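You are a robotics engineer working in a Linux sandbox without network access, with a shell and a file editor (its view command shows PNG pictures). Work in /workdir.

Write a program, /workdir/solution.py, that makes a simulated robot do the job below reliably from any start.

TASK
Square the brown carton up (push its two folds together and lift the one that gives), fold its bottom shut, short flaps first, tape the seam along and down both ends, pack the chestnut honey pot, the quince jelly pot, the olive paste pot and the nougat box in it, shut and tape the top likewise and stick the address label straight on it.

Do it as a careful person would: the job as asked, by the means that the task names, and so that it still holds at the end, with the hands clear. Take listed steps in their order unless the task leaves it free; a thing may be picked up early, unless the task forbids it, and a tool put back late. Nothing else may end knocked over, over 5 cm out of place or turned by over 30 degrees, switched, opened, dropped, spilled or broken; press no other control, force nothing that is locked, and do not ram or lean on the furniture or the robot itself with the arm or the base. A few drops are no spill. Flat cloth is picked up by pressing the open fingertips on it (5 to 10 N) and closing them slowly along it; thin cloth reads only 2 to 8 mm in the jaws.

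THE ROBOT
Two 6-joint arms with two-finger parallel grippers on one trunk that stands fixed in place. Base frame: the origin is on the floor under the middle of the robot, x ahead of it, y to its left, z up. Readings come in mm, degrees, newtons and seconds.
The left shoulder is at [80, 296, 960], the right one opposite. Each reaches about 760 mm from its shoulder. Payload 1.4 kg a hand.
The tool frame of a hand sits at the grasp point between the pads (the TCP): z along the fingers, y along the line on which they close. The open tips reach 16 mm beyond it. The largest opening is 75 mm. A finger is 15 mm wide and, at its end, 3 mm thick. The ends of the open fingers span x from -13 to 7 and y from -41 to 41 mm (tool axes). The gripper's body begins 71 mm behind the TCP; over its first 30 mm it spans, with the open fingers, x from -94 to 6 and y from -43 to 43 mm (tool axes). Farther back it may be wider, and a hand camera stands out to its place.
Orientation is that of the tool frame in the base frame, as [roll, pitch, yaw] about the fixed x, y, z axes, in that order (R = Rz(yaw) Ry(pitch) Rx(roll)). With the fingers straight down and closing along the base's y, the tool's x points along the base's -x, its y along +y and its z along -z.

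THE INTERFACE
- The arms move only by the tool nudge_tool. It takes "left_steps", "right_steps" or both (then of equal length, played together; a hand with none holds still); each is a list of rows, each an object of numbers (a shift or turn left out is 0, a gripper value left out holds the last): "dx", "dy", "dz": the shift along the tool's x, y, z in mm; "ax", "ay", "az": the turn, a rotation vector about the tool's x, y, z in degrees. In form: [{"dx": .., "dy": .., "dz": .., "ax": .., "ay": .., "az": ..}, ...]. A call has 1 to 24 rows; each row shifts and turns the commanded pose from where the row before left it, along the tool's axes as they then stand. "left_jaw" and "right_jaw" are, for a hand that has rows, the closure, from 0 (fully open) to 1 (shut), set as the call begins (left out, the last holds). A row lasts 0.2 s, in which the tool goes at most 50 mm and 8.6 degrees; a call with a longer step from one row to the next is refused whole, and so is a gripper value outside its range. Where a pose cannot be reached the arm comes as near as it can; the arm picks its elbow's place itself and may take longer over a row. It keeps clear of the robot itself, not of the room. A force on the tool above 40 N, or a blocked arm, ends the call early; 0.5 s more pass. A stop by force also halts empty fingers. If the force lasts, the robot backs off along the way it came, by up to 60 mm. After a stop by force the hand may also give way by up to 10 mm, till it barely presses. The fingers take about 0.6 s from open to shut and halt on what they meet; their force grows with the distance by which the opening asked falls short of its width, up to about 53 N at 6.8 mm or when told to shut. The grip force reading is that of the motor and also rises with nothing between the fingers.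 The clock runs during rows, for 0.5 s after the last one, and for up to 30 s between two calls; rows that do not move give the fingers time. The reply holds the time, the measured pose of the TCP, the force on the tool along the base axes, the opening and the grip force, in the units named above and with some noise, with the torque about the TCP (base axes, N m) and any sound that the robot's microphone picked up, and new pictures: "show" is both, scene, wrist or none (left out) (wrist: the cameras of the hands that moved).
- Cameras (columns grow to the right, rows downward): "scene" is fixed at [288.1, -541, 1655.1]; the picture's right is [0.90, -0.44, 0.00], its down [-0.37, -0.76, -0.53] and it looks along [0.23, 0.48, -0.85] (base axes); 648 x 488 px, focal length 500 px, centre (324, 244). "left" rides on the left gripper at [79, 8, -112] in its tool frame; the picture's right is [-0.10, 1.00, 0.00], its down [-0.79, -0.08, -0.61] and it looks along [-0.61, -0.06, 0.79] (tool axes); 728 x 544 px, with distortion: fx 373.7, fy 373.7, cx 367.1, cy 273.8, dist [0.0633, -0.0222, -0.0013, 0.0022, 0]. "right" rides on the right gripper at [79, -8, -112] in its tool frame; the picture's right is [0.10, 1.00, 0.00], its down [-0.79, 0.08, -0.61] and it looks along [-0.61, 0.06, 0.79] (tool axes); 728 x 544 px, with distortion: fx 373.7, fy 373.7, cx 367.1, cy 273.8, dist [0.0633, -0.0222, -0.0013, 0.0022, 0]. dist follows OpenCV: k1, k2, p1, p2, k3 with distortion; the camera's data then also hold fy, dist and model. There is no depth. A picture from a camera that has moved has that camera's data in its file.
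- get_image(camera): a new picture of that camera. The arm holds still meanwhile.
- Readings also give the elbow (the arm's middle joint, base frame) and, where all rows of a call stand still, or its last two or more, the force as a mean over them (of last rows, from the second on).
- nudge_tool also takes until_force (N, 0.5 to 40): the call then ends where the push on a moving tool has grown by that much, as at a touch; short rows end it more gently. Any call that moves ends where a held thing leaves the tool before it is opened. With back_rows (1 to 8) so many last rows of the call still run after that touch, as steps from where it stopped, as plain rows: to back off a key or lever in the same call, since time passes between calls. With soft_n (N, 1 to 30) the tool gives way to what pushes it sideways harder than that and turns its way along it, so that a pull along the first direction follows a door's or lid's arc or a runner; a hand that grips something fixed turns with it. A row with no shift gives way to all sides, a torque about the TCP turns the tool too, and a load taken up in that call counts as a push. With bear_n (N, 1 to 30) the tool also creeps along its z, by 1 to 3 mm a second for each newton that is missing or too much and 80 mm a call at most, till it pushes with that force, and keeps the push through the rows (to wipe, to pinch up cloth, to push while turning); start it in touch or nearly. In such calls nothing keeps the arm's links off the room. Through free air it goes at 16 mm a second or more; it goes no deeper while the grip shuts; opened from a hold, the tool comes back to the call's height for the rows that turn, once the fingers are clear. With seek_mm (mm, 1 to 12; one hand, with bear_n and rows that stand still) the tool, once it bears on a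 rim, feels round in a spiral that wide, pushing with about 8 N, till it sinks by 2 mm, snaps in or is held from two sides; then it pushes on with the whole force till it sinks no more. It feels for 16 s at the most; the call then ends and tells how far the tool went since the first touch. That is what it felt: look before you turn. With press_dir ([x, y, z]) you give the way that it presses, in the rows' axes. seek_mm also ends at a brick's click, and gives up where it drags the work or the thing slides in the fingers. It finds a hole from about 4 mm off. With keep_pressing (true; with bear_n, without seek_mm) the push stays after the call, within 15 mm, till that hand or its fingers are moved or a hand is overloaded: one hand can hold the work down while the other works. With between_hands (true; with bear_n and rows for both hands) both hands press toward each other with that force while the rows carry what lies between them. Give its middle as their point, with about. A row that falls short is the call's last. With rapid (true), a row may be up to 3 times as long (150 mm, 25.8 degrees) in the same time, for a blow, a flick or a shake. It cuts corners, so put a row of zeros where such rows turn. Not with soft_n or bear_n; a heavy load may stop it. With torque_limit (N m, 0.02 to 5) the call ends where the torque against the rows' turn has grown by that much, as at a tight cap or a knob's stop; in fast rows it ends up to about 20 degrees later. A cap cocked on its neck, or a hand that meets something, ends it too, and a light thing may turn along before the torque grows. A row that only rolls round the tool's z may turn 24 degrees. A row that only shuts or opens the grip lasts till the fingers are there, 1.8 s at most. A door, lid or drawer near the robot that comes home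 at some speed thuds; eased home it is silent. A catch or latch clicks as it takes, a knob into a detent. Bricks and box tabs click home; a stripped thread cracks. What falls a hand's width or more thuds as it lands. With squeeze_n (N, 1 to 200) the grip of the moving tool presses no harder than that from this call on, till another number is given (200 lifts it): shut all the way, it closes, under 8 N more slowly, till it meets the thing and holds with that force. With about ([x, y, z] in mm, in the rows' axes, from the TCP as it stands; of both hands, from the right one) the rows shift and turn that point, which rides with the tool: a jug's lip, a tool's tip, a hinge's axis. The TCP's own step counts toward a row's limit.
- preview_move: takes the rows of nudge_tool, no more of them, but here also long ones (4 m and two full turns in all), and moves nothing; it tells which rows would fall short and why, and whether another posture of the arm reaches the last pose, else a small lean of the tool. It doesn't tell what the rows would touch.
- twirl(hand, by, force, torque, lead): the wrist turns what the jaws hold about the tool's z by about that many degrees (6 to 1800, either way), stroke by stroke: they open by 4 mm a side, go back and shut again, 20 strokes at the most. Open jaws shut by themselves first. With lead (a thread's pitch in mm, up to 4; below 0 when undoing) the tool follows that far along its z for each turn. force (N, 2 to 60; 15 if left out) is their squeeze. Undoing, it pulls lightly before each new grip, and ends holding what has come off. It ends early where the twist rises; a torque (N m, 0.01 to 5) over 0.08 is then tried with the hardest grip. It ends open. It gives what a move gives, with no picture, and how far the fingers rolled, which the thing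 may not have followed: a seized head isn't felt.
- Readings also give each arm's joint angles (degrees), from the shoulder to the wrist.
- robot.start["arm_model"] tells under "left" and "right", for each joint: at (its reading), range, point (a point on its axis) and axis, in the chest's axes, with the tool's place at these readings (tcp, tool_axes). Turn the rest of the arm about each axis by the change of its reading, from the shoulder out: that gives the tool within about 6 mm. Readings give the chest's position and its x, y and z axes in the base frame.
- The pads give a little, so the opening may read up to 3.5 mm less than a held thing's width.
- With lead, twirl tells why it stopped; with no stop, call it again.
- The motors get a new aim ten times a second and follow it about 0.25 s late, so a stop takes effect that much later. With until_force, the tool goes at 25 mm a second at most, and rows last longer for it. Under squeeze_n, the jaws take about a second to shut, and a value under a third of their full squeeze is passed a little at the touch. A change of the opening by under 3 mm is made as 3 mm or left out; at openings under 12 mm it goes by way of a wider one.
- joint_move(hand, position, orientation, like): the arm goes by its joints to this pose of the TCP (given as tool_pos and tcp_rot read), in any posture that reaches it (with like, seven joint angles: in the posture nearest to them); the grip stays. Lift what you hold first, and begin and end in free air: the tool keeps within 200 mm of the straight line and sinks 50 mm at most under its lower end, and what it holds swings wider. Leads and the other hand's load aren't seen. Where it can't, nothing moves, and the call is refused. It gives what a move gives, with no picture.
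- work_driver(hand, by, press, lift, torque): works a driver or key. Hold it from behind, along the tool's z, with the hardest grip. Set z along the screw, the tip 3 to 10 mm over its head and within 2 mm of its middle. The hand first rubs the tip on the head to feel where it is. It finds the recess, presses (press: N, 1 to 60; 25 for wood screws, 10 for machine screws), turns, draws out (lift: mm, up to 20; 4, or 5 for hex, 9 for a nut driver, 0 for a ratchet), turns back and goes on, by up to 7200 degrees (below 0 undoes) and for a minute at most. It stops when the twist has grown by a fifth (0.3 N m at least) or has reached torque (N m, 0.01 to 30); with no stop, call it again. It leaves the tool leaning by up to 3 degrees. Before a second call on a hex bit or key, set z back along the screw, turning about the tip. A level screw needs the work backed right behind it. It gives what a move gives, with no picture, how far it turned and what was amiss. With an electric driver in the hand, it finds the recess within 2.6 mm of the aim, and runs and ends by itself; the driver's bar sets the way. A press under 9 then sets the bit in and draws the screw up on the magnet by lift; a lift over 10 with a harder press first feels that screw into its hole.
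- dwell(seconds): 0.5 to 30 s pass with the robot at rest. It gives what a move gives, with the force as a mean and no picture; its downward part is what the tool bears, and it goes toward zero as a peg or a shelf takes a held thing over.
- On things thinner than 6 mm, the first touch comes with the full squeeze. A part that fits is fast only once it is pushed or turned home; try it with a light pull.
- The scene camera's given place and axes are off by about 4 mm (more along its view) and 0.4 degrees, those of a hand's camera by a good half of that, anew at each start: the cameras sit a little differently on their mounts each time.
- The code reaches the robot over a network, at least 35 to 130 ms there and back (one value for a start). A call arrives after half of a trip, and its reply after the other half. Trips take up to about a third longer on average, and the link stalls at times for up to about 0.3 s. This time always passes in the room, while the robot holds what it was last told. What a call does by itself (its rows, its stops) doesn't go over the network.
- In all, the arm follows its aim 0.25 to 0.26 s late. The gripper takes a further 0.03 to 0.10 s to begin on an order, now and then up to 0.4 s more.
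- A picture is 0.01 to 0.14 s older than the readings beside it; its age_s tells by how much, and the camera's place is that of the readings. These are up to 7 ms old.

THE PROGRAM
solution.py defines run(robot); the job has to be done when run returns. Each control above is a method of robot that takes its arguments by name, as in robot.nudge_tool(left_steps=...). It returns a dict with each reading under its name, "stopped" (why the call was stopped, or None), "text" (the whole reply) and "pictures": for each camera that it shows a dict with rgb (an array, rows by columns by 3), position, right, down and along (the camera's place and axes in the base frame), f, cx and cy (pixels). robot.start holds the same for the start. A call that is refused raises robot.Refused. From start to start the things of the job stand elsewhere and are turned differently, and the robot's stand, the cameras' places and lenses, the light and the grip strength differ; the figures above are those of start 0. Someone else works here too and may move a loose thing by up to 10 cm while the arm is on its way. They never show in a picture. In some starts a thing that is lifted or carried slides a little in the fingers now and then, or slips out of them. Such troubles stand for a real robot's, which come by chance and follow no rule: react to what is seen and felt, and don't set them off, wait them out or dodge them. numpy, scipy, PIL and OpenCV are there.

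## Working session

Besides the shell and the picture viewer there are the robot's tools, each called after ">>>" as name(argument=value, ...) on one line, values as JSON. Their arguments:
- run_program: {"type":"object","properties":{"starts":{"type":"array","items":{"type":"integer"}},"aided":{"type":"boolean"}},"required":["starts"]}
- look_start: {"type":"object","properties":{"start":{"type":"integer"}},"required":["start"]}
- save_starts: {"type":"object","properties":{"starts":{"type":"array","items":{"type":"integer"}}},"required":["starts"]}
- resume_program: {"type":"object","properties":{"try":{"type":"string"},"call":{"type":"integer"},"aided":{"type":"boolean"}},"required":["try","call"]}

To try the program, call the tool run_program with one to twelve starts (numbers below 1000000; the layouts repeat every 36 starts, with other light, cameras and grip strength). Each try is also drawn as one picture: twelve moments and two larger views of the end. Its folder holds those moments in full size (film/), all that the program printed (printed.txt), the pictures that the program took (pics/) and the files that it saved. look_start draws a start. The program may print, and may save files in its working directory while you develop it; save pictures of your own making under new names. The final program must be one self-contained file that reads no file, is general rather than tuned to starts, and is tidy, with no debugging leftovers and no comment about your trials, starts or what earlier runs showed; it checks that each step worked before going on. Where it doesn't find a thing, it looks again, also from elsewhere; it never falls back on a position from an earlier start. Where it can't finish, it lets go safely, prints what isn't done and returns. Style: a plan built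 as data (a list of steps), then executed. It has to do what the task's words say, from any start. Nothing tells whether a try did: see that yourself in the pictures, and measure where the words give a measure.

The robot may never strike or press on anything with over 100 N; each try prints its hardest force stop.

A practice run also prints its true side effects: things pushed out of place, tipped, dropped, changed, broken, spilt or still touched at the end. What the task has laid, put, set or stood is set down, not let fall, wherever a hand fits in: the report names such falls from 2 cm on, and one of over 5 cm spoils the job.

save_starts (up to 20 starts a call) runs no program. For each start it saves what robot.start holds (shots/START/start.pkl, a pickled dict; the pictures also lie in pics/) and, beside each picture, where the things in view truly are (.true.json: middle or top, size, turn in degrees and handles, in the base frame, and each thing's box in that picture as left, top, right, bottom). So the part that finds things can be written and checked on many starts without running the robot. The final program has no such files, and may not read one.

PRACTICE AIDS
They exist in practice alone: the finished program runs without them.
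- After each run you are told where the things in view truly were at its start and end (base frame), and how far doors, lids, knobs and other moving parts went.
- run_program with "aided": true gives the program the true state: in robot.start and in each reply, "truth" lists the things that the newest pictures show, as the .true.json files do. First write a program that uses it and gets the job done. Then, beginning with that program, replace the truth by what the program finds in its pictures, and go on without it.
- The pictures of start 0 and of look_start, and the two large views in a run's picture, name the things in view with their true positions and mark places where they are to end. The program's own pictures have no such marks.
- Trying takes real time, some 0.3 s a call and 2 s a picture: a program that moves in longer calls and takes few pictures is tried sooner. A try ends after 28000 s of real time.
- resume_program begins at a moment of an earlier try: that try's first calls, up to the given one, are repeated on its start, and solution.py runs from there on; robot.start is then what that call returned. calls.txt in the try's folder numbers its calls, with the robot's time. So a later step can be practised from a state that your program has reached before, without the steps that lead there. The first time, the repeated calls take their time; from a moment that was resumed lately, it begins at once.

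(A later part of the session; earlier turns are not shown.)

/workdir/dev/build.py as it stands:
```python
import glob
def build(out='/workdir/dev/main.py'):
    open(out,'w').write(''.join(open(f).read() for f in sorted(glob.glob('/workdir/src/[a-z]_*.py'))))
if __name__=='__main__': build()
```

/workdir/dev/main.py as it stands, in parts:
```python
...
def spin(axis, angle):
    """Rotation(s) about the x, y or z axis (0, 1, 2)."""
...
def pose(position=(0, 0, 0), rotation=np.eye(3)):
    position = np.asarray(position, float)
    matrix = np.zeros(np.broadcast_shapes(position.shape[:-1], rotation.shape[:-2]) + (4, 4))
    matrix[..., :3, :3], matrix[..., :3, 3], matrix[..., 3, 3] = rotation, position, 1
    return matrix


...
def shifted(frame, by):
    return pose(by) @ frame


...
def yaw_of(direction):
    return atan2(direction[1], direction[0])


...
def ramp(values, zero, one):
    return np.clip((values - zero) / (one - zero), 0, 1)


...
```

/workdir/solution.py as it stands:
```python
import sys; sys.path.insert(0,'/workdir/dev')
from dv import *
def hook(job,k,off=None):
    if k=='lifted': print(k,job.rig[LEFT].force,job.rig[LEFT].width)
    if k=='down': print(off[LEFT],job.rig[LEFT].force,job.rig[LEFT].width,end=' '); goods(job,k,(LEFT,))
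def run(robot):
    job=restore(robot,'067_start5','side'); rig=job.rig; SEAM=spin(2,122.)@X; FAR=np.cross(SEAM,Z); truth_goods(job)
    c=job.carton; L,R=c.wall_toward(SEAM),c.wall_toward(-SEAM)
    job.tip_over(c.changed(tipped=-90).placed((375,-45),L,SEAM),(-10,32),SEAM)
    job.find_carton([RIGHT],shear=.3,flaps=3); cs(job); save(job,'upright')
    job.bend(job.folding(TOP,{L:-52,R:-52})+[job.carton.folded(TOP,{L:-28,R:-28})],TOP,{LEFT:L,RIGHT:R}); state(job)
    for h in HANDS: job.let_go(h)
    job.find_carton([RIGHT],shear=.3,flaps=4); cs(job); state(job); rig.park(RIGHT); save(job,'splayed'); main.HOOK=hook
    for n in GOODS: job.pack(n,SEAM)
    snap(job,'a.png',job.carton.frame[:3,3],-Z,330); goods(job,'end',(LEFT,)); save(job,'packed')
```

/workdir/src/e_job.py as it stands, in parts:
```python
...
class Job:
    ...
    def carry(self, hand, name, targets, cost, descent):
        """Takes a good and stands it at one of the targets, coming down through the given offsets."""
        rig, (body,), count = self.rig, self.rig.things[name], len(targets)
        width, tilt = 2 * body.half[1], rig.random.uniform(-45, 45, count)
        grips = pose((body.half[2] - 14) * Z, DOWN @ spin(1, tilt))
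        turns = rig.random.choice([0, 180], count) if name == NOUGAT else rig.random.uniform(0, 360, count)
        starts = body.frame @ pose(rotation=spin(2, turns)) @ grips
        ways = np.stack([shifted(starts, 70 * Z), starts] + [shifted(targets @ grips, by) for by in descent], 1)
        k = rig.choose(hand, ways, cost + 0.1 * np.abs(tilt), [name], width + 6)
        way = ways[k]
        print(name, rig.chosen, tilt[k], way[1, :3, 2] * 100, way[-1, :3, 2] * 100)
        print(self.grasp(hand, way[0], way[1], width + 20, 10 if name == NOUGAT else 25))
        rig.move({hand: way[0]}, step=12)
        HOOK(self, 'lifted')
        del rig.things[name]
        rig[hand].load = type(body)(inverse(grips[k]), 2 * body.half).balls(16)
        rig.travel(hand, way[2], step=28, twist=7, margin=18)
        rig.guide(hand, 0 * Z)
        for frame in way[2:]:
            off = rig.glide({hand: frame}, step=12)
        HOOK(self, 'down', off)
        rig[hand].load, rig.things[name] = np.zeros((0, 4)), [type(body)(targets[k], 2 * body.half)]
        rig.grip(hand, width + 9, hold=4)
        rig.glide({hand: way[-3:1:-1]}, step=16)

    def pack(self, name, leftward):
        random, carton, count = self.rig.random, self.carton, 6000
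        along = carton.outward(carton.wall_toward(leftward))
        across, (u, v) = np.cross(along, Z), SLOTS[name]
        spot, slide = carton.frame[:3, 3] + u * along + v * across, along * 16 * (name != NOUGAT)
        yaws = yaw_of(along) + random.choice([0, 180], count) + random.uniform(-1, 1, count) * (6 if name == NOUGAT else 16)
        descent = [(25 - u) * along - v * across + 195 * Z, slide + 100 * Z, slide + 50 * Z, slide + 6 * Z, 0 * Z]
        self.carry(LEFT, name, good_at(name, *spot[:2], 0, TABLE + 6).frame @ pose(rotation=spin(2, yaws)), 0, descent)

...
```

```bash
cd /workdir && python - <<'E'
s=open('src/e_job.py').read()
s=s.replace('''        ways = np.stack([shifted(starts, 70 * Z), starts] + [shifted(targets @ grips, by) for by in descent], 1)
''','''        lean = np.minimum(-28 - tilt, 0)
        ends = [shifted(targets @ grips, by) @ pose(rotation=spin(1, lean * ramp(by[2], 70, 190))) for by in descent]
        ways = np.stack([shifted(starts, 70 * Z), starts] + ends, 1)
''')
s=s.replace("yaws = yaw_of(along) + random.choice([0, 180], count) + random.uniform(-1, 1, count)","yaws = yaw_of(-along) + random.uniform(-1, 1, count)").replace("self.carton, 6000","self.carton, 4000")
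open('src/e_job.py','w').write(s)
E
python dev/build.py; python dev/dry.py | tail -22 | grep -v lifted |tail -12;  sed -i 's/placed((375,-45)/placed((390,-70)/' solution.py; python dev/dry.py | tail -22 | grep -v lifted | tail -12
```

```text
 fit [ 375.1  -45.2 -148.2] o90 B[90 90 90 90] T[  0 -28  -4 -28] q1.00/100
== splayed call 470 t0
chestnut honey pot [16.7 10.1 18.8] -41.88126816032889 [-21.7 -63.1 -74.5] [ 43.3 -50.8 -74.5]
0.0
[-0. -0.  0.  0.  0.  0.] [0 0 0] 0.0 quince jelly pot [33.   9.5 17.6] -12.483075130725183 [ 18.2  11.6 -97.6] [ 15.9 -14.7 -97.6]
0.0
[-0. -0. -0.  0. -0.  0.] [0 0 0] 0.0 olive paste pot [24.2 12.3  8.5] -2.754088487532421 [ -1.4  -4.6 -99.9] [  1.4  -4.6 -99.9]
0.0
[ 0. -0. -0.  0. -0.  0.] [0 0 0] 0.0 nougat box [14.   9.1 18.7] 10.275616427930437 [-11.5 -13.7 -98.4] [-10.   14.8 -98.4]
0.0
[-0.  0.  0.  0.  0.  0.] [0 0 0] 0.0 == packed call 522 t0
DRY OK 6.8
 fit [ 390.1  -70.2 -148.2] o90 B[90 90 90 90] T[  0 -28  -4 -28] q1.00/100
== splayed call 470 t0
chestnut honey pot [21.6 11.2 15.3] -38.32384142913217 [-18.1 -59.3 -78.5] [ 39.1 -48.2 -78.5]
0.0
[-0. -0.  0.  0.  0. -0.] [0 0 0] 0.0 quince jelly pot [18.5  9.5 17.6] -12.483075130725183 [ 18.2  11.6 -97.6] [ 15.9 -14.7 -97.6]
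0.0
[ 0. -0.  0. -0.  0. -0.] [0 0 0] 0.0 olive paste pot [18.5 12.3  8.5] -2.754088487532421 [ -1.4  -4.6 -99.9] [  1.4  -4.6 -99.9]
0.0
[ 0. -0.  0.  0.  0. -0.] [0 0 0] 0.0 nougat box [31.5  5.1 30.1] -3.9138578661746735 [  4.4   5.2 -99.8] [  4.   -5.6 -99.8]
0.0
[-0.  0.  0. -0. -0.  0.] [0 0 0] 0.0 == packed call 520 t0
DRY OK 6.6
```

```bash
cd /workdir && sed -i 's/placed((390,-70)/placed((380,-55)/' solution.py; python dev/dry.py | tail -1
```

```text
DRY OK 6.6
```

>>> resume_program(try="067_start5", call=432, aided=true)

```text
start 5: the program ran to its end; ended at 923 s after 115 calls; force stops 0; side effects: none; picture: runs/069_start5/film.png
truly, at the start (base frame, mm): brown carton middle [368.0, -72.0, 722.0], turned -85.0 degrees; chestnut honey pot middle [424.0, 147.0, 753.0], turned -100.0 degrees; brown carton inside top [324.0, -76.0, 803.0], turned -85.0 degrees; quince jelly pot middle [435.0, 317.0, 753.0], turned -91.0 degrees; olive paste pot middle [496.0, 233.0, 753.0], turned 62.0 degrees; nougat box middle [328.0, 273.0, 755.0], turned -130.0 degrees; address label middle [591.0, 113.0, 795.0], turned -116.0 degrees; brown carton left bottom flap middle [279.0, -49.0, 728.0], turned to 0.0 degrees (shut 90.0, open 0.0); brown carton front bottom flap middle [277.0, -79.0, 722.0], turned to 0.0 degrees (shut 90.0, open 0.0); brown carton left wall middle [366.0, -42.0, 728.0], turned to 2.0 degrees (shut 90.0, open 0.0); brown carton left top flap middle [453.0, -35.0, 728.0], turned to 0.0 degrees (shut 90.0, open 0.0); brown carton back bottom flap middle [290.0, -239.0, 731.0], turned to 0.0 degrees (shut 90.0, open 0.0); brown carton front top flap middle [459.0, -65.0, 722.0], turned to 0.0 degrees (shut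 90.0, open 0.0); brown carton back wall middle [381.0, -232.0, 731.0], turned to 178.0 degrees (shut 90.0, open 0.0); brown carton right bottom flap middle [296.0, -269.0, 725.0], turned to -0.0 degrees (shut 90.0, open 0.0); brown carton right wall middle [383.0, -262.0, 725.0], turned to 2.0 degrees (shut 90.0, open 0.0)
truly, at the end (base frame, mm): brown carton middle [314.0, -97.0, 772.0], turned 122.0 degrees; chestnut honey pot middle [441.0, -108.0, 760.0], turned -40.0 degrees; quince jelly pot middle [382.0, -77.0, 759.0], turned 152.0 degrees; olive paste pot middle [391.0, -23.0, 759.0], turned 22.0 degrees; nougat box middle [328.0, 2.0, 762.0], turned 120.0 degrees; address label middle [601.0, 128.0, 795.0], turned -119.0 degrees; brown carton front top flap middle [314.0, -96.0, 864.0], turned to 1.0 degrees (shut 90.0, open 0.0); brown carton back top flap middle [456.0, -8.0, 864.0], turned to -4.7 degrees (shut 90.0, open 0.0); brown carton right top flap middle [314.0, 57.0, 855.0], turned to -26.7 degrees (shut 90.0, open 0.0); brown carton left top flap middle [452.0, -164.0, 855.0], turned to -27.1 degrees (shut 90.0, open 0.0); brown carton right wall middle [324.0, 42.0, 772.0], turned to 89.9 degrees (shut 90.0, open 0.0); brown carton back wall middle [453.0, -10.0, 772.0], turned to 90.1 degrees (shut 90.0, open 0.0); brown carton left wall middle [442.0, -148.0, 772.0], turned to 89.9 degrees (shut 90.0, open 0.0); brown carton front bottom flap middle [348.0, -75.0, 722.0], turned to 90.0 degrees (shut 90.0, open 0.0); brown carton right bottom flap middle [346.0, 7.0, 725.0], turned to 89.7 degrees (shut 90.0, open 0.0); brown carton back bottom flap middle [418.0, -32.0, 722.0], turned to 90.0 degrees (shut 90.0, open 0.0)
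truly, parts that move: brown carton left bottom flap turns from 90 (shut) to 0 (open) degrees: 0 at the start, 0 to 89.9 on the way, 89.7 at the end; brown carton front bottom flap turns from 90 (shut) to 0 (open) degrees: 0 at the start, 0 to 90.2 on the way, 90 at the end; brown carton left wall turns from 90 (shut) to 0 (open) degrees: 2 at the start, 2 to 89.9 on the way, 89.9 at the end; brown carton left top flap turns from 90 (shut) to 0 (open) degrees: 0 at the start, -51.8 to 8.8 on the way, -27.1 at the end; brown carton back bottom flap turns from 90 (shut) to 0 (open) degrees: 0 at the start, 0 to 90.2 on the way, 90 at the end; brown carton front top flap turns from 90 (shut) to 0 (open) degrees: 0 at the start, 0 to 1 on the way, 1 at the end; brown carton back wall turns from 90 (shut) to 0 (open) degrees: 178 at the start, 90.1 to 178 on the way, 90.1 at the end; brown carton right bottom flap turns from 90 (shut) to 0 (open) degrees: -0 at the start, -0 to 89.9 on the way, 89.7 at the end
left [19.5 14.1 20.4] [305.  -35.5 799.7] [ 60.1 -64.6 -47.2] [  9.  -96.6 -24.1]
right [17.3 15.5 27.4] [ 439.2 -253.5  801.4] [ 16.4  82.8 -53.7] [-25.3  55.5 -79.2]
 fit [ 379.7  -54.1 -148.1] o90 B[89 90 90 90] T[ 0  9 -4  0] q0.92/130
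== upright call 453 t733.2
left [14.1  9.2 17.3] [358.4  64.1 880.2] [  -0.4    0.5 -100. ] [ 24.9 -39.8 -88.3]
right [14.7  9.2 19.1] [ 388.4 -169.6  879.6] [ 30.8   2.4 -95.1] [ -0.8  52.8 -84.9]
 #469 | fB90 lB90 rB90 C[314, -95, 774] y122 t90 lw90 bT-5 fT1 lT-28 rT-29
 fit [ 378.7  -53.4 -148.3] o90 B[88 90 90 90] T[  0 -27  -5 -27] q0.93/112
 #479 | bw90 bB90 fB90 lB90 rB90 C[314, -97, 772] y122 t90 rw90 bT-5 fT1 lT-27 rT-27
== splayed call 480 t780.8
chestnut honey pot [18.9 11.4 14.3] -35.63716543865827 [-20.3 -54.6 -81.3] [ 37.3 -44.7 -81.3]
51.0
lifted [ 1.6 -0.7 -4.1] 51.0
[ 0.7 -0.8  0.  -0.1 -0.  -0.1] [-3.8  5.1  0.8] 51.0 down bro[314, -97, 772] t90 che[440, -108, 760] t0 qui[435, 317, 753] t0 oli[496, 233, 753] t0 nou[328, 273, 755] t0
quince jelly pot [30.   9.2 18.6] -11.676927582360626 [  6.5  19.2 -97.9] [ 14.2 -14.4 -97.9]
51.2
lifted [ 1.2 -0.8 -3.7] 51.2
[ 2.  -2.7 -0.5 -0.6 -0.4 -0.1] [-4.6  5.3 -1.1] 51.2 down bro[314, -97, 772] t90 che[441, -108, 760] t0 qui[385, -81, 761] t1 oli[496, 233, 753] t0 nou[328, 273, 755] t0
olive paste pot [23.  12.   9.3] -2.658691738090333 [  3.7  -2.8 -99.9] [  1.3  -4.5 -99.9]
51.2
lifted [ 2.6 -0.1 -3.1] 51.2
[ 3.6 -6.9 -3.4 -1.3 -0.5 -0.1] [-4.2  7.1  2.9] 51.0 down bro[314, -97, 772] t90 che[441, -108, 760] t0 qui[382, -76, 759] t6 oli[386, -21, 760] t3 nou[328, 273, 755] t0
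nougat box [13.2  7.4 26.2] 9.733522497219404 [-10.9 -13.  -98.6] [ -8.3  14.7 -98.6]
38.7
lifted [-0.3 -0.1 -1.8] 38.7
[-1.2  1.6 -0.4  0.3  0.6  0. ] [0.4 0.1 4. ] 38.7 down bro[314, -97, 772] t90 che[441, -108, 760] t0 qui[382, -77, 759] t6 oli[388, -23, 759] t8 nou[327, 2, 763] t1
end bro[314, -97, 772] t90 che[441, -108, 760] t0 qui[382, -77, 759] t6 oli[391, -23, 759] t7 nou[328, 2, 762] t0
== packed call 547 t922.7
```

View /workdir/runs/069_start5/a.png

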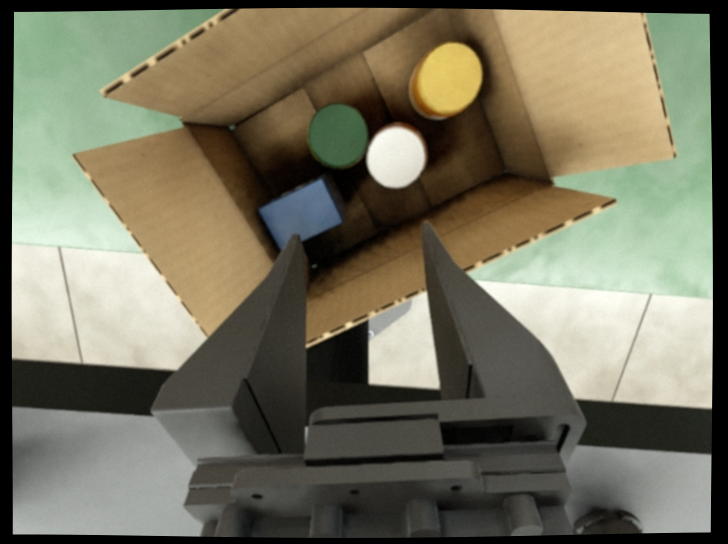

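```bash
cd /workdir && cat runs/054_start5/solution.py; cat runs/054_start5/printed.txt; cat runs/063_start5/printed.txt; cat runs/052_start5/printed.txt
```

```text
import sys; sys.path.insert(0,'/workdir/dev')
from dv import *
def run(robot):
    job=restore(robot,'052_start5','roof'); rig=job.rig; end=BOTTOM; SEAM=spin(2,122.)@X; FAR=np.cross(SEAM,Z)
    c=job.carton; L,R,N,F=(c.wall_toward(d) for d in (SEAM,-SEAM,-FAR,FAR))
    job.keep(c.folded(end,{F:31,N:37}))
    rig.grip(LEFT,0); job.crease(end,F,N,SEAM); state(job,'creased'); rig.park(LEFT)
    job.find_carton([RIGHT],shear=1,flaps=4,reach=30); cs(job); save(job,'creased')
    job.take_gun(); state(job,gun=True); print(job.gun[:3,3],yaw_of(job.gun[:3,0])); sheet(job,job.views,'g.png',sum(gun_shape(job.gun).values(),[]))
    job.hold_shut(end,L); rep(job,LEFT); state(job,'shut'); save(job,'shut')
    c=job.carton; way=c.outward(L); edge=c.frame[:3,3]-way*113.5+Z*52.25; g=inverse(job.gun_in_hand)
    T=gun_at(edge-way*55-Z*45,way,-15.)@g; rig.travel(RIGHT,T,step=25,twist=6); rig.settle({RIGHT:T},rounds=4); rep(job,RIGHT)
    job.weigh_up_gun(); print(job.fit.values,job.fit.quality,job.fit.matched,job.fit.doubt); G=rig[RIGHT].tool@job.gun_in_hand; print('gun mid',place(G,[-141,50.5,0])); sheet(job,job.views,'h.png',sum(gun_shape(G).values(),[]))
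    state(job,gun=True); save(job,'ready')
left [16.2 19.2  3.1] [439.2 -72.3 976.4] [ 15.2 -77.9 -60.9] [-11.  -61.7 -77.9]
right [30.2 19.8  0.1] [ 354.6 -160.1  975.5] [ 34.4  25.4 -90.4] [ 32.4  21.5 -92.1]
creased #285 | bB47 fB47 lB87 rB87 C[469, -75, 851] y125 t90 lw90 bT-3 fT1 lT9 rT1
 fit [ 396.2 -123.2 -145.6] o89 B[47 86 48 86] T[ 2  7 -4  1] q0.98/87
== creased call 289 t476.6
 #312 | bB47 lB87 C[469, -75, 851] y125 t90 lw90 red tape g[461.0, -493.0, 796.0] y35.0 t2 bT-3 lT9
[ 603.4 -453.1  749. ] 34.02630450094886
left [41.6 24.6  0. ] [345.6 -47.8 961.2] [ 32.  -47.6 -81.9] [ 32.  -47.6 -81.9]
 l p[348.8 -51.6 922.2] lag[-11.4  11.9 -13.4] [3.5 3.3 0.6] F[-2.3  3.4  7.5] w45.0 q[ 49  20 100  25  85  -6]
shut #320 | bw90 bB86 fB85 lB89 rB89 C[469, -75, 851] y124 t90 rw90 fT1 rT1
== shut call 320 t524.8
 r p[ 535.1 -328.8 1032.7] lag[3.6 2.5 9.8] [-0.6 -2.5  1. ] F[ 2.6 -1.8 -3.6] w21.8 q[-20  11 110  -4  35  -6]
[ 0.7 -0.1  4.7  0.2  4.9 -0.3] 0.79 79 [2.3 0.9 2.2 0.7 0.7 0.5]
gun mid [ 538.  -332.9  979. ]
 #329 | bw90 bB86 fB85 lB89 rB90 C[469, -75, 851] y124 t90 rw90 red tape g[543.0, -332.0, 981.0] y121.0 t91 fT1 rT1
== ready call 329 t536.4
[ 1.3 -1.3  2.3  0.2 -0.6 -0.3]
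  #336 heard: rip
  #337 heard: rip
  #339 heard: rip
up #340 | bB90 fB90 lB90 rB90 C[469, -75, 851] y124 t90 lw90 red tape g[543.0, -334.0, 972.0] y123.0 t90 lT9
(-12, -4) [-1 -1  2] F [-5  2 -5]
  #344 heard: rip
(0, 12) [14 -3  0] F [-1  2  2]
(3, 12) [ 8  1 -2] F [-1  0  7]
  #348 heard: rip
  #349 heard: rip
  #350 heard: rip
  #352 heard: rip
top #353 | bB90 fB90 lB90 rB90 C[469, -75, 851] y124 t90 lw90 red tape g[431.0, -170.0, 1057.0] y61.0 t91 bT-3 lT9
== top call 354 t565.4
  #357 heard: rip, rip
  #359 heard: rip, rip
  #361 heard: rip
  #362 heard: rip
edge #363 | bB90 fB90 lB90 rB90 C[469, -74, 851] y125 t90 lw90 red tape g[287.0, 44.0, 1029.0] y-56.0 t90 bT-4 fT1
== edge call 363 t584.4
[22.7 16.8 17.1 35.5 32.1] [44.3 21.2 23.6 74.3 60.6]
[23.5 14.2 43.9] [182.6  60.3   0. ] [-56.5 -27.  -77.9]
 l p[415.3 -27.  910.8] lag[-14.6  32.6 -48.2] [13.7  1.2 -0.9] F[ 1.   0.  19.2] w0.0 q[ 27  29 101  24  60  98]
== pinned call 367 t595.9
(224, 12, 62) [ 17   6 -14] F [-3 -3 -4]
(239, -3, 70) [-1 -2 -2] F [ 5  0 -6]
  #372 heard: rip
(239, -5, 70) [-4 -1 -2] F [ 7  1 -4]
(239, -17, 70) [-4  0  2] F [ 5 -1 -2]
  #374 heard: rip
(239, -30, 70) [-4 -1  1] F [ 5 -1 -1]
  #375 heard: rip
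(239, -44, 70) [-4 -1  0] F [ 5 -1 -1]
(239, -58, 70) [-4  0  0] F [ 5 -1 -2]
down #377 | bB90 fB90 lB90 rB90 C[469, -74, 851] y125 t90 lw90 red tape g[263.0, 75.0, 942.0] y-54.0 t91 bT-4 fT1
== down call 377 t606.4
(239, -58, 55) [-4  0 -2] F [ 8  1 -5]
(239, -58, 45) [-5 -3 -2] F [ 5  1 -6]
  #380 heard: snap
(239, -58, 35) [-3  1  3] F [ 7  0 -1]
(239, -58, 28) [2 5 5] F [9 2 1]
(270, -50, 35) [-10 -11  -7] F [-4 -2 -4]
off #383 | bB90 fB90 lB90 rB90 C[470, -74, 851] y125 t90 lw90 bT-4 fT2
away #390 | bB90 lB90 C[479, -38, 851] y139 t90 lw90 bT-4 lT9
== taped call 392 t638.3
right [15.4  9.2 18.8] [337.3 -33.  959.5] [ 25.5   8.1 -96.3] [ -0.6  51.2 -85.9]
bent #198 | bB-2 fB1 lB0 rB28 C[504, -63, 851] y129 t90 lw83 bT-2 rT1
 fit [ 435.3 -115.9 -140.8] o83 B[ 1 -1 -1 27] T[ 0  7 -3  1] q0.97/102
right [14.5  9.2 19. ] [ 482.  -207.6  959.5] [ 24.4  16.8 -95.5] [ 48.1 -21.1 -85.1]
bent #214 | bB-2 fB-2 lB27 rB25 C[487, -83, 852] y128 t90 lw84 bT-4 lT9
 fit [ 421.9 -127.5 -141.6] o83 B[ 0 27 -1 24] T[ 0  8 -3  2] q0.77/60
== locked call 217 t339.7
left [42.4 16.9  1.4] [324.9 -59.1 976.4] [ 45.4 -32.  -83.2] [ 37.8 -56.7 -73.2]
 l p[353.1 -95.1 911.8] lag[-17.3  13.9 -23.8] [ 5.3  4.1 -1.2] F[0.5 4.3 8.6] w0.0 q[ 45  21 111   4  82  69]
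 fit [ 410.6 -130.2 -143.4] o86 B[  0  25  -1 100] T[ 1  8 -4  1] q0.97/85
 #229 | bB-2 fB-2 lB24 rB99 C[477, -82, 852] y126 t90 lw88 bT-3 rT1
== shortL call 229 t356.6
right [15.8  0.9 45. ] [ 395.5 -204.2  991.1] [ 15.8  48.  -86.3] [ 24.1  15.6 -95.8]
 l p[345.4 -88.9 900.3] lag[ -9.6   7.7 -12.2] [ 3.   2.1 -1. ] F[ 1.  -0.6  3.9] w0.0 q[ 45  21 112   6  83  69]
 r p[ 369.2 -152.2  910.1] lag[-0.9  6.  -2.2] [ 1.5  0.7 -0.4] F[-1.2 -2.6  2.5] w74.9 q[ 27  10 109  45  89  -6]
shorts #235 | bB-2 fB-1 lB93 rB101 C[476, -80, 851] y126 t90 lw88 bT-3 lT9 rT1
held #237 | bB-2 fB-1 lB93 rB94 C[476, -79, 851] y126 t90 lw88 bT-3 lT9 rT1
== shorts call 237 t369.2
left [12.3  6.4 34. ] [421.   -6.6 963. ] [ 57.4 -77.6 -26.2] [ 71.6 -67.  -19.5]
 l p[387.9 -29.1 947. ] lag[-0.1 -2.2  0.4] [-0.5  0.6 -0.3] F[-0.4  0.4 -1.1] w2.9 q[ 51  13 141 -52  98 -42]
A #249 | bB-1 fB42 lB93 rB93 C[479, -74, 851] y127 t90 lw88 bT-5 lT9 rT1
 fit [ 404.9 -127.1 -143.8] o88 B[36 86 -1 86] T[ 1  8 -3  1] q0.94/132
A alone #257 | bB-1 fB36 lB88 rB83 C[479, -74, 851] y127 t90 lw88 bT-5 rT1
== longA call 257 t406.9
left [22.4  9.2 18.6] [279.7 -96.7 963. ] [ 55.  -73.7 -39.2] [ 33.2 -89.7 -29.1]
 l p[312.1 -72.7 950.2] lag[ 1.7  0.9 -2.9] [ 1.1 -0.4  0.5] F[ 0.7 -0.9  0. ] w3.1 q[ 42  10 137 -39  63  37]
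 fit [ 398.  -125.2 -146. ] o89 B[37 86 40 86] T[ 2  5 -3  1] q0.90/114
roof #273 | bB37 fB30 lB85 rB86 C[470, -77, 851] y124 t90 lw90 fT0 rT1
== roof call 273 t438.3
```

View /workdir/runs/054_start5/h.png

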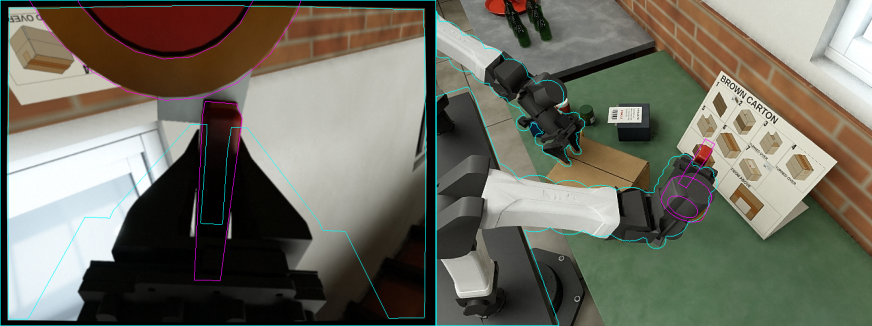

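```bash
cd /workdir && ls runs/063_start5/pics runs/064_start5/pics runs/054_start5/pics | grep -v json | tr '\n' ' '; cat runs/064_start5/solution.py; head -12 runs/064_start5/printed.txt
```

```text
runs/054_start5/pics: 331_scene.png 344_scene.png 346_scene.png 348_right.png 349_scene.png 351_right.png 361_scene.png 363_right.png 371_scene.png 379_scene.png 386_right.png 387_scene.png 388_scene.png  runs/063_start5/pics: 392_scene.png 403_scene.png 416_scene.png 417_left.png 426_scene.png 440_scene.png 446_scene.png 453_scene.png 455_left.png  runs/064_start5/pics: 459_left.png 466_scene.png 469_scene.png 471_left.png 473_left.png 475_left.png import sys; sys.path.insert(0,'/workdir/dev')
from dv import *
def run(robot):
    job=restore(robot,'063_start5','taped'); rig=job.rig; end=BOTTOM; SEAM=spin(2,122.)@X; FAR=np.cross(SEAM,Z)
    job.put_gun(); state(job,'put',gun=True); rig.park(RIGHT); rig.park(LEFT)
    c=job.carton; job.keep(c.placed((422,-101),c.wall_toward(SEAM),spin(2,139.)@X)); job.find_carton([LEFT],shear=.5,flaps=1); cs(job); save(job,'gunless')
    c=job.carton; L=c.wall_toward(SEAM); d=90*np.sign(np.cross(Z,c.ahead)@SEAM)
    for goal in (c.changed(tipped=90+d).placed((430,-130),L,spin(2,105.)@X),c.changed(tipped=90+2*d).placed((430,-130),L,spin(2,105.)@X)):
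        job.tip_over(goal,SEAM); state(job,'tipped')
        job.find_carton([RIGHT],shear=.5,flaps=2,reach=40); cs(job); print(goal.spot); save(job,f'tip{goal.tipped:.0f}')
put #399 | bw90 bB90 fB90 lB90 rB90 C[479, -38, 851] y139 t90 rw90 red tape g[471.0, -491.0, 749.0] y33.0 t0 fT2 rT1
 fit [ 420.  -102.5 -130.8] o90 B[90 90 90 90] T[ 1  7 -4  0] q0.85/228
== gunless call 408 t664.8
left [26.7 15.9  7.2] [323.5 -13.4 852.9] [ 92.9 -20.2 -30.9] [ -8.3 -88.7 -45.5]
right [ 7.3 22.1 48.2] [ 527.9 -172.9  860.2] [ 18.   97.2 -14.8] [-27.3  44.4 -85.3]
0 [-3.  6. -4.] [ 0. -1. -2.] [-1.  1.  2.] [-4.  2.  1.]
1 [-1.  1. -4.] [ 0. -0. -0.] [-1.  3.  2.] [ 4. -2. -3.]
1 [-1.  2.  0.] [ 1. -1.  1.] [-3.  4.  2.] [ 6. -3. -3.]
1 [-2.  2. -0.] [ 2. -4.  0.] [-6.  8. -2.] [ 9. -6. -2.]
2 [-2.  2.  0.] [ 4. -4.  2.] [-6.  5. -2.] [ 6. -3. -2.]
3 [-1.  5. -0.] [ 5. -3. -4.] [-4.  1. -0.] [ 8. -4. -2.]
4 [-2.  2. -1.] [ 4. -4. -1.] [-4.  3. -0.] [ 5. -4. -3.]
```

```bash
cd /workdir; wc -l src/*.py dev/*.py; cat src/a_geom.py
```

```text
   284 src/a_geom.py
   229 src/b_vision.py
   385 src/c_rig.py
   154 src/d_carton.py
    59 src/d_things.py
   361 src/e_job.py
     4 dev/build.py
    17 dev/cal1.py
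    38 dev/cal2.py
    20 dev/cal3.py
    20 dev/cal4.py
    13 dev/cal5.py
    18 dev/cal6.py
    29 dev/cam.py
    17 dev/crop.py
    38 dev/dry.py
   131 dev/dv.py
    75 dev/fit.py
    11 dev/hand.py
    16 dev/k1.py
    42 dev/kin.py
    31 dev/layouts.py
   107 dev/lib.py
  1472 dev/main.py
    14 dev/montage.py
    11 dev/t1.py
    14 dev/t10.py
    15 dev/t11.py
    15 dev/t12.py
    13 dev/t13.py
    10 dev/t14.py
    19 dev/t15.py
    20 dev/t16.py
    24 dev/t17.py
    13 dev/t2.py
    14 dev/t3.py
    26 dev/t4.py
     9 dev/t5.py
    19 dev/t6.py
    20 dev/t7.py
    26 dev/t8.py
    10 dev/t9.py
    41 dev/x1.py
  3904 total
"""Square up, shut, tape, pack and label a carton with two arms. Lengths in mm, angles in degrees."""
import cv2
import numpy as np
from scipy.ndimage import map_coordinates
from scipy.optimize import least_squares
from scipy.spatial.transform import Rotation

LEFT, RIGHT = 'left', 'right'
HANDS = (LEFT, RIGHT)
SIDE = {LEFT: -1.0, RIGHT: 1.0}
X, Y, Z = np.eye(3)
DOWN = np.diag([-1.0, 1.0, -1.0])
TABLE = 720.0


class Trouble(Exception):
    """A step could not be done."""


# ---------------------------------------------------------------- geometry

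def vec(*values):
    return np.array(values, float)


def norm(v):
    return np.linalg.norm(v, axis=-1)


def unit(v):
    return np.asarray(v, float) / norm(v)[..., None]


def sin(angle):
    return np.sin(np.radians(angle))


def cos(angle):
    return np.cos(np.radians(angle))


def atan2(y, x):
    return np.degrees(np.arctan2(y, x))


def wrap(angle, period=360.0):
    return (angle + period / 2) % period - period / 2


def turn(rotvec):
    return Rotation.from_rotvec(np.array(rotvec, float), degrees=True).as_matrix()


def turn_of(matrix):
    return Rotation.from_matrix(matrix).as_rotvec(degrees=True)


def spin(axis, angle):
    """Rotation(s) about the x, y or z axis (0, 1, 2)."""
    i, j = (axis + 1) % 3, (axis + 2) % 3
    matrix = np.zeros(np.shape(angle) + (3, 3))
    matrix[..., axis, axis] = 1
    matrix[..., i, i] = matrix[..., j, j] = cos(angle)
    matrix[..., j, i] = sin(angle)
    matrix[..., i, j] = -sin(angle)
    return matrix


def axes(z, x=None, y=None):
    """The rotation with this z axis, and its x (or y) axis as near as can be to the given one."""
    z = unit(z)
    y = unit(np.cross(z, x)) if y is None else unit(np.cross(z, np.cross(y, z)))
    return np.stack([np.cross(y, z), y, z], -1)


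def pose(position=(0, 0, 0), rotation=np.eye(3)):
    position = np.asarray(position, float)
    matrix = np.zeros(np.broadcast_shapes(position.shape[:-1], rotation.shape[:-2]) + (4, 4))
    matrix[..., :3, :3], matrix[..., :3, 3], matrix[..., 3, 3] = rotation, position, 1
    return matrix


def inverse(frame):
    return np.linalg.inv(frame)


def place(frame, points):
    """Points of a frame in the coordinates that the frame is given in."""
    return np.asarray(points, float) @ frame[:3, :3].T + frame[:3, 3]


def shifted(frame, by):
    return pose(by) @ frame


def turned(frame, rotvec, about):
    return pose(about) @ pose(rotation=turn(rotvec)) @ pose(-np.asarray(about, float)) @ frame


def flat_pose(x, y, yaw, z=TABLE):
    return pose((x, y, z), spin(2, yaw))


def yaw_of(direction):
    return atan2(direction[1], direction[0])


def nudged(frame, change):
    """A frame shifted by change[:3] and turned on the spot by change[3:]."""
    return pose(frame[:3, 3] + change[:3], turn(change[3:]) @ frame[:3, :3])


def change_between(a, b):
    return np.r_[b[:3, 3] - a[:3, 3], turn_of(b[:3, :3] @ a[:3, :3].T)]


def between(a, b, step=12.0, twist=4.0):
    """Poses along the straight way from a (left out) to b."""
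    change = change_between(a, b)
    count = max(1, int(np.ceil(max(norm(change[:3]) / step, norm(change[3:]) / twist) - 1e-6)))
    return [nudged(a, change * k / count) for k in range(1, count + 1)]


CORNERS = np.array([[a, b, c] for a in (-1, 1) for b in (-1, 1) for c in (-1, 1)], float)
EDGES = np.array([(i, j) for i in range(8) for j in range(i) if i ^ j in (1, 2, 4)])


class Box:
    """A block, given by the frame at its middle and its size."""

    def __init__(self, frame, size):
        self.frame, self.half = frame, np.asarray(size, float) / 2

    def moved(self, frame):
        return type(self)(frame @ self.frame, 2 * self.half)

    def corners(self):
        return place(self.frame, CORNERS * self.half)

    def balls(self, radius):
        """Balls (x, y, z, radius) on a grid that fills the block."""
        inner = np.maximum(self.half - 0.6 * radius, 0)
        grid = np.meshgrid(*[np.linspace(-h, h, int(np.ceil(h / radius / 1.1)) + 1) for h in inner])
        middles = place(self.frame, np.reshape(grid, (3, -1)).T)
        return np.c_[middles, np.full(len(middles), radius)]

    def distance(self, points):
        out = self.beyond((points - self.frame[..., None, :3, 3]) @ self.frame[..., :3, :3])
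        return norm(np.maximum(out, 0)) + np.minimum(out.max(-1), 0)

    def beyond(self, local):
        return np.abs(local) - self.half


def drum(x, y, radius, levels, count=20):
    angles = np.arange(count) * 360 / count
    return np.array([(x + radius * cos(a), y + radius * sin(a), z) for a in angles for z in levels])


class Drum(Box):
    """A cylinder about its own z axis."""

    def corners(self):
        return place(self.frame, drum(0, 0, self.half[0], (-self.half[2], self.half[2])))

    def beyond(self, local):
        return np.stack([norm(local[..., :2]), np.abs(local[..., 2])], -1) - self.half[1:]


def in_turn(states):
    """Blocks that have a frame for each moment, from a list of blocks for each moment."""
    return [Box(np.array([box.frame for box in same]), 2 * same[0].half) for same in zip(*states)]


def block(x, y, z, frame=np.eye(4)):
    """The block that spans these ranges in a frame."""
    spans = np.array([x, y, z], float)
    return Box(frame @ pose(spans.mean(1)), np.abs(spans[:, 1] - spans[:, 0]))


# ---------------------------------------------------------------- the arms

LIMITS = np.array([[-148, 173], [-88, 118], [2, 175], [-88, 88], [2, 178], [-118, 118]], float)
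UPPER_ARM, FOREARM, WRIST_DROP = 264.0, vec(245, 0, 60), 74.0
WRIST_TO_TOOL = vec(44, 0, 166.4)
TIP, TIP_HALF = vec(0, 0, 14), vec(7.5, 1.5, 2)
GIVE, STICK = 3.28 / vec(150, 150, 150, 18, 10, 10), vec(0.1, 0.25, 0.2, 1.1, 0.6, 0.55)
TRUNK = [block((-80, 160), (-432, 432), (818, 873)), block((-90, 0), (-45, 45), (0, 1700))]


def shoulder_axis(hand):
    return vec(60, -300 * SIDE[hand], 960)


def chain(hand, q):
    """Tool frame, and the places along the arm from the shoulder to the wrist's motor."""
    q, side = np.asarray(q, float), SIDE[hand]
    base = spin(2, side * q[..., 0])
    shoulder = shoulder_axis(hand) + base @ (20 * X)
    elbow = shoulder + base @ spin(1, q[..., 1]) @ (UPPER_ARM * Z)
    forearm = base @ spin(1, q[..., 1] + q[..., 2] - 90)
    knee, joint = elbow + forearm @ (FOREARM * Z), elbow + forearm @ FOREARM
    wrist = base @ spin(1, q[..., 1] + q[..., 2] + q[..., 3] - 180)
    middle = joint - wrist @ (WRIST_DROP * Z)
    tool = wrist @ spin(0, side * (90 - q[..., 4])) @ DOWN @ spin(2, side * q[..., 5])
    motor = middle + wrist @ (58 * X)
    return pose(middle + tool @ WRIST_TO_TOOL, tool), (shoulder, elbow, knee, joint, middle, motor)


def forward(hand, q):
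    return chain(hand, q)[0]


def solve(hand, frame):
    """Joint angles for tool frame(s), and the least room in degrees that a joint has left."""
    side, tool = SIDE[hand], frame[..., :3, :3]
    middle = frame[..., :3, 3] - tool @ WRIST_TO_TOOL - shoulder_axis(hand)
    heading = atan2(middle[..., 1], middle[..., 0])
    local = spin(2, -heading) @ tool
    lean = -np.degrees(np.arcsin(np.clip(local[..., 1, 2], -1, 1)))
    pitch = wrap(atan2(local[..., 0, 2], local[..., 2, 2]) - 135) + 135
    rest = DOWN @ spin(0, lean) @ spin(1, 180 - pitch) @ local
    ahead = norm(middle[..., :2]) - 20 - WRIST_DROP * sin(pitch)
    up = middle[..., 2] - WRIST_DROP * cos(pitch)
    span, fore = np.hypot(ahead, up), norm(FOREARM)
    bend = (span ** 2 - UPPER_ARM ** 2 - fore ** 2) / (2 * UPPER_ARM * fore)
    elbow = np.degrees(np.arccos(np.clip(bend, -1, 1)))
    upper = atan2(ahead, up) - atan2(fore * sin(elbow), UPPER_ARM + fore * cos(elbow))
    elbow = elbow + atan2(FOREARM[2], FOREARM[0])
    q = np.stack([side * heading, upper, elbow, pitch - upper - elbow, 90 + side * lean,
                  side * atan2(rest[..., 1, 0], rest[..., 0, 0])], -1)
    room = np.minimum(q - LIMITS[:, 0], LIMITS[:, 1] - q).min(-1)
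    return q, np.minimum(room, (0.975 - bend) * 200)


def sag(q):
    """How far play and give let the links hang below what the motors read."""
    forearm, wrist = q[..., 1] + q[..., 2] - 90, q[..., 1:4].sum(-1) - 180
    fourth = -sin(wrist) * (1.03 + 0.6 * sin(q[..., 4]))
    third = fourth + 5.04 * cos(forearm) + 1.5 * sin(forearm)
    torques = np.stack([0 * third, third + 8.29 * sin(q[..., 1]), third, fourth, 0.6 * cos(wrist) * cos(q[..., 4]),
                        0 * third], -1)
    return torques * vec(0, .04, .04, .15, .42, 0) + np.tanh(torques / vec(1, 1, 1, .3, .3, 1)) * vec(0, .27, .1, .18, .15, 0)


def rates(hand, q, point):
    """How a point that rides on the tool shifts, and how the tool turns, for a degree of each joint."""
    frames = forward(hand, q + 1e-3 * np.eye(7, 6)) @ pose(point)
    return np.transpose([change_between(frames[6], frame) for frame in frames[:6]]) / 1e-3


def by_tip(point, rotation, tip=TIP):
    """The tool frame that has the fingertips, or another of its points, at this place."""
    return pose(point - (rotation @ np.asarray(tip, float)[..., None])[..., 0], rotation)


def touching(point, normal, rotation, width=0.0):
    """The tool frame whose fingertips just touch a face at this point; the normal points out of the face."""
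    stand_off = np.abs((normal[..., None, :] @ rotation)[..., 0, :]) @ (TIP_HALF + width / 2 * Y)
    return by_tip(point + normal * stand_off[..., None], rotation)


def finger_balls(width):
    """Balls (x, y, z, radius) in the tool frame that cover the fingers."""
    shape = [(4, 1, 12, 4.5), (-4, 1, 12, 4.5), (-2, 2, 0, 8), (-7, 4, -15, 9), (-9, 7, -33, 12), (-27, 5, -33, 9),
             (-10, 12, -55, 14), (-35, 12, -54, 14), (-60, 12, -58, 12), (-81, 12, -63, 11)]
    return np.array([(x, s * (y + width / 2), z, r) for x, y, z, r in shape for s in (-1, 1)])


def body_balls(hand):
    y = -8 * SIDE[hand]
    return np.array([(x, side, -83, 13) for x in (-82, -57, -31, -6) for side in (-32, 0, 32)]
                    + [(-44, 0, z, 30) for z in (-112, -138, -166)] + [(-80, 0, -105, 16), (88, y, -121, 17)]
                    + [(x, y, -126, 8) for x in (0, 18, 36, 54, 70)])


def arm_balls(hand, q, on_tool):
    """Middles (..., n, 3) and radii of balls over the arm's links and over what rides on the tool."""
    tool, (shoulder, elbow, knee, joint, middle, motor) = chain(hand, q)
    links = ([shoulder + (elbow - shoulder) * k for k in (0.5, 0.75, 1)]
             + [knee + (joint - knee) * k for k in (0.15, 0.4, 0.6, 0.8, 1)] + [(joint + middle) / 2, motor])
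    riding = on_tool[:, :3] @ np.swapaxes(tool[..., :3, :3], -1, -2) + tool[..., None, :3, 3]
    radii = np.r_[[38, 38, 48, 44, 36, 36, 36, 40, 34, 33], on_tool[:, 3]]
    return np.concatenate([np.stack(links, -2), riding], -2), radii
```

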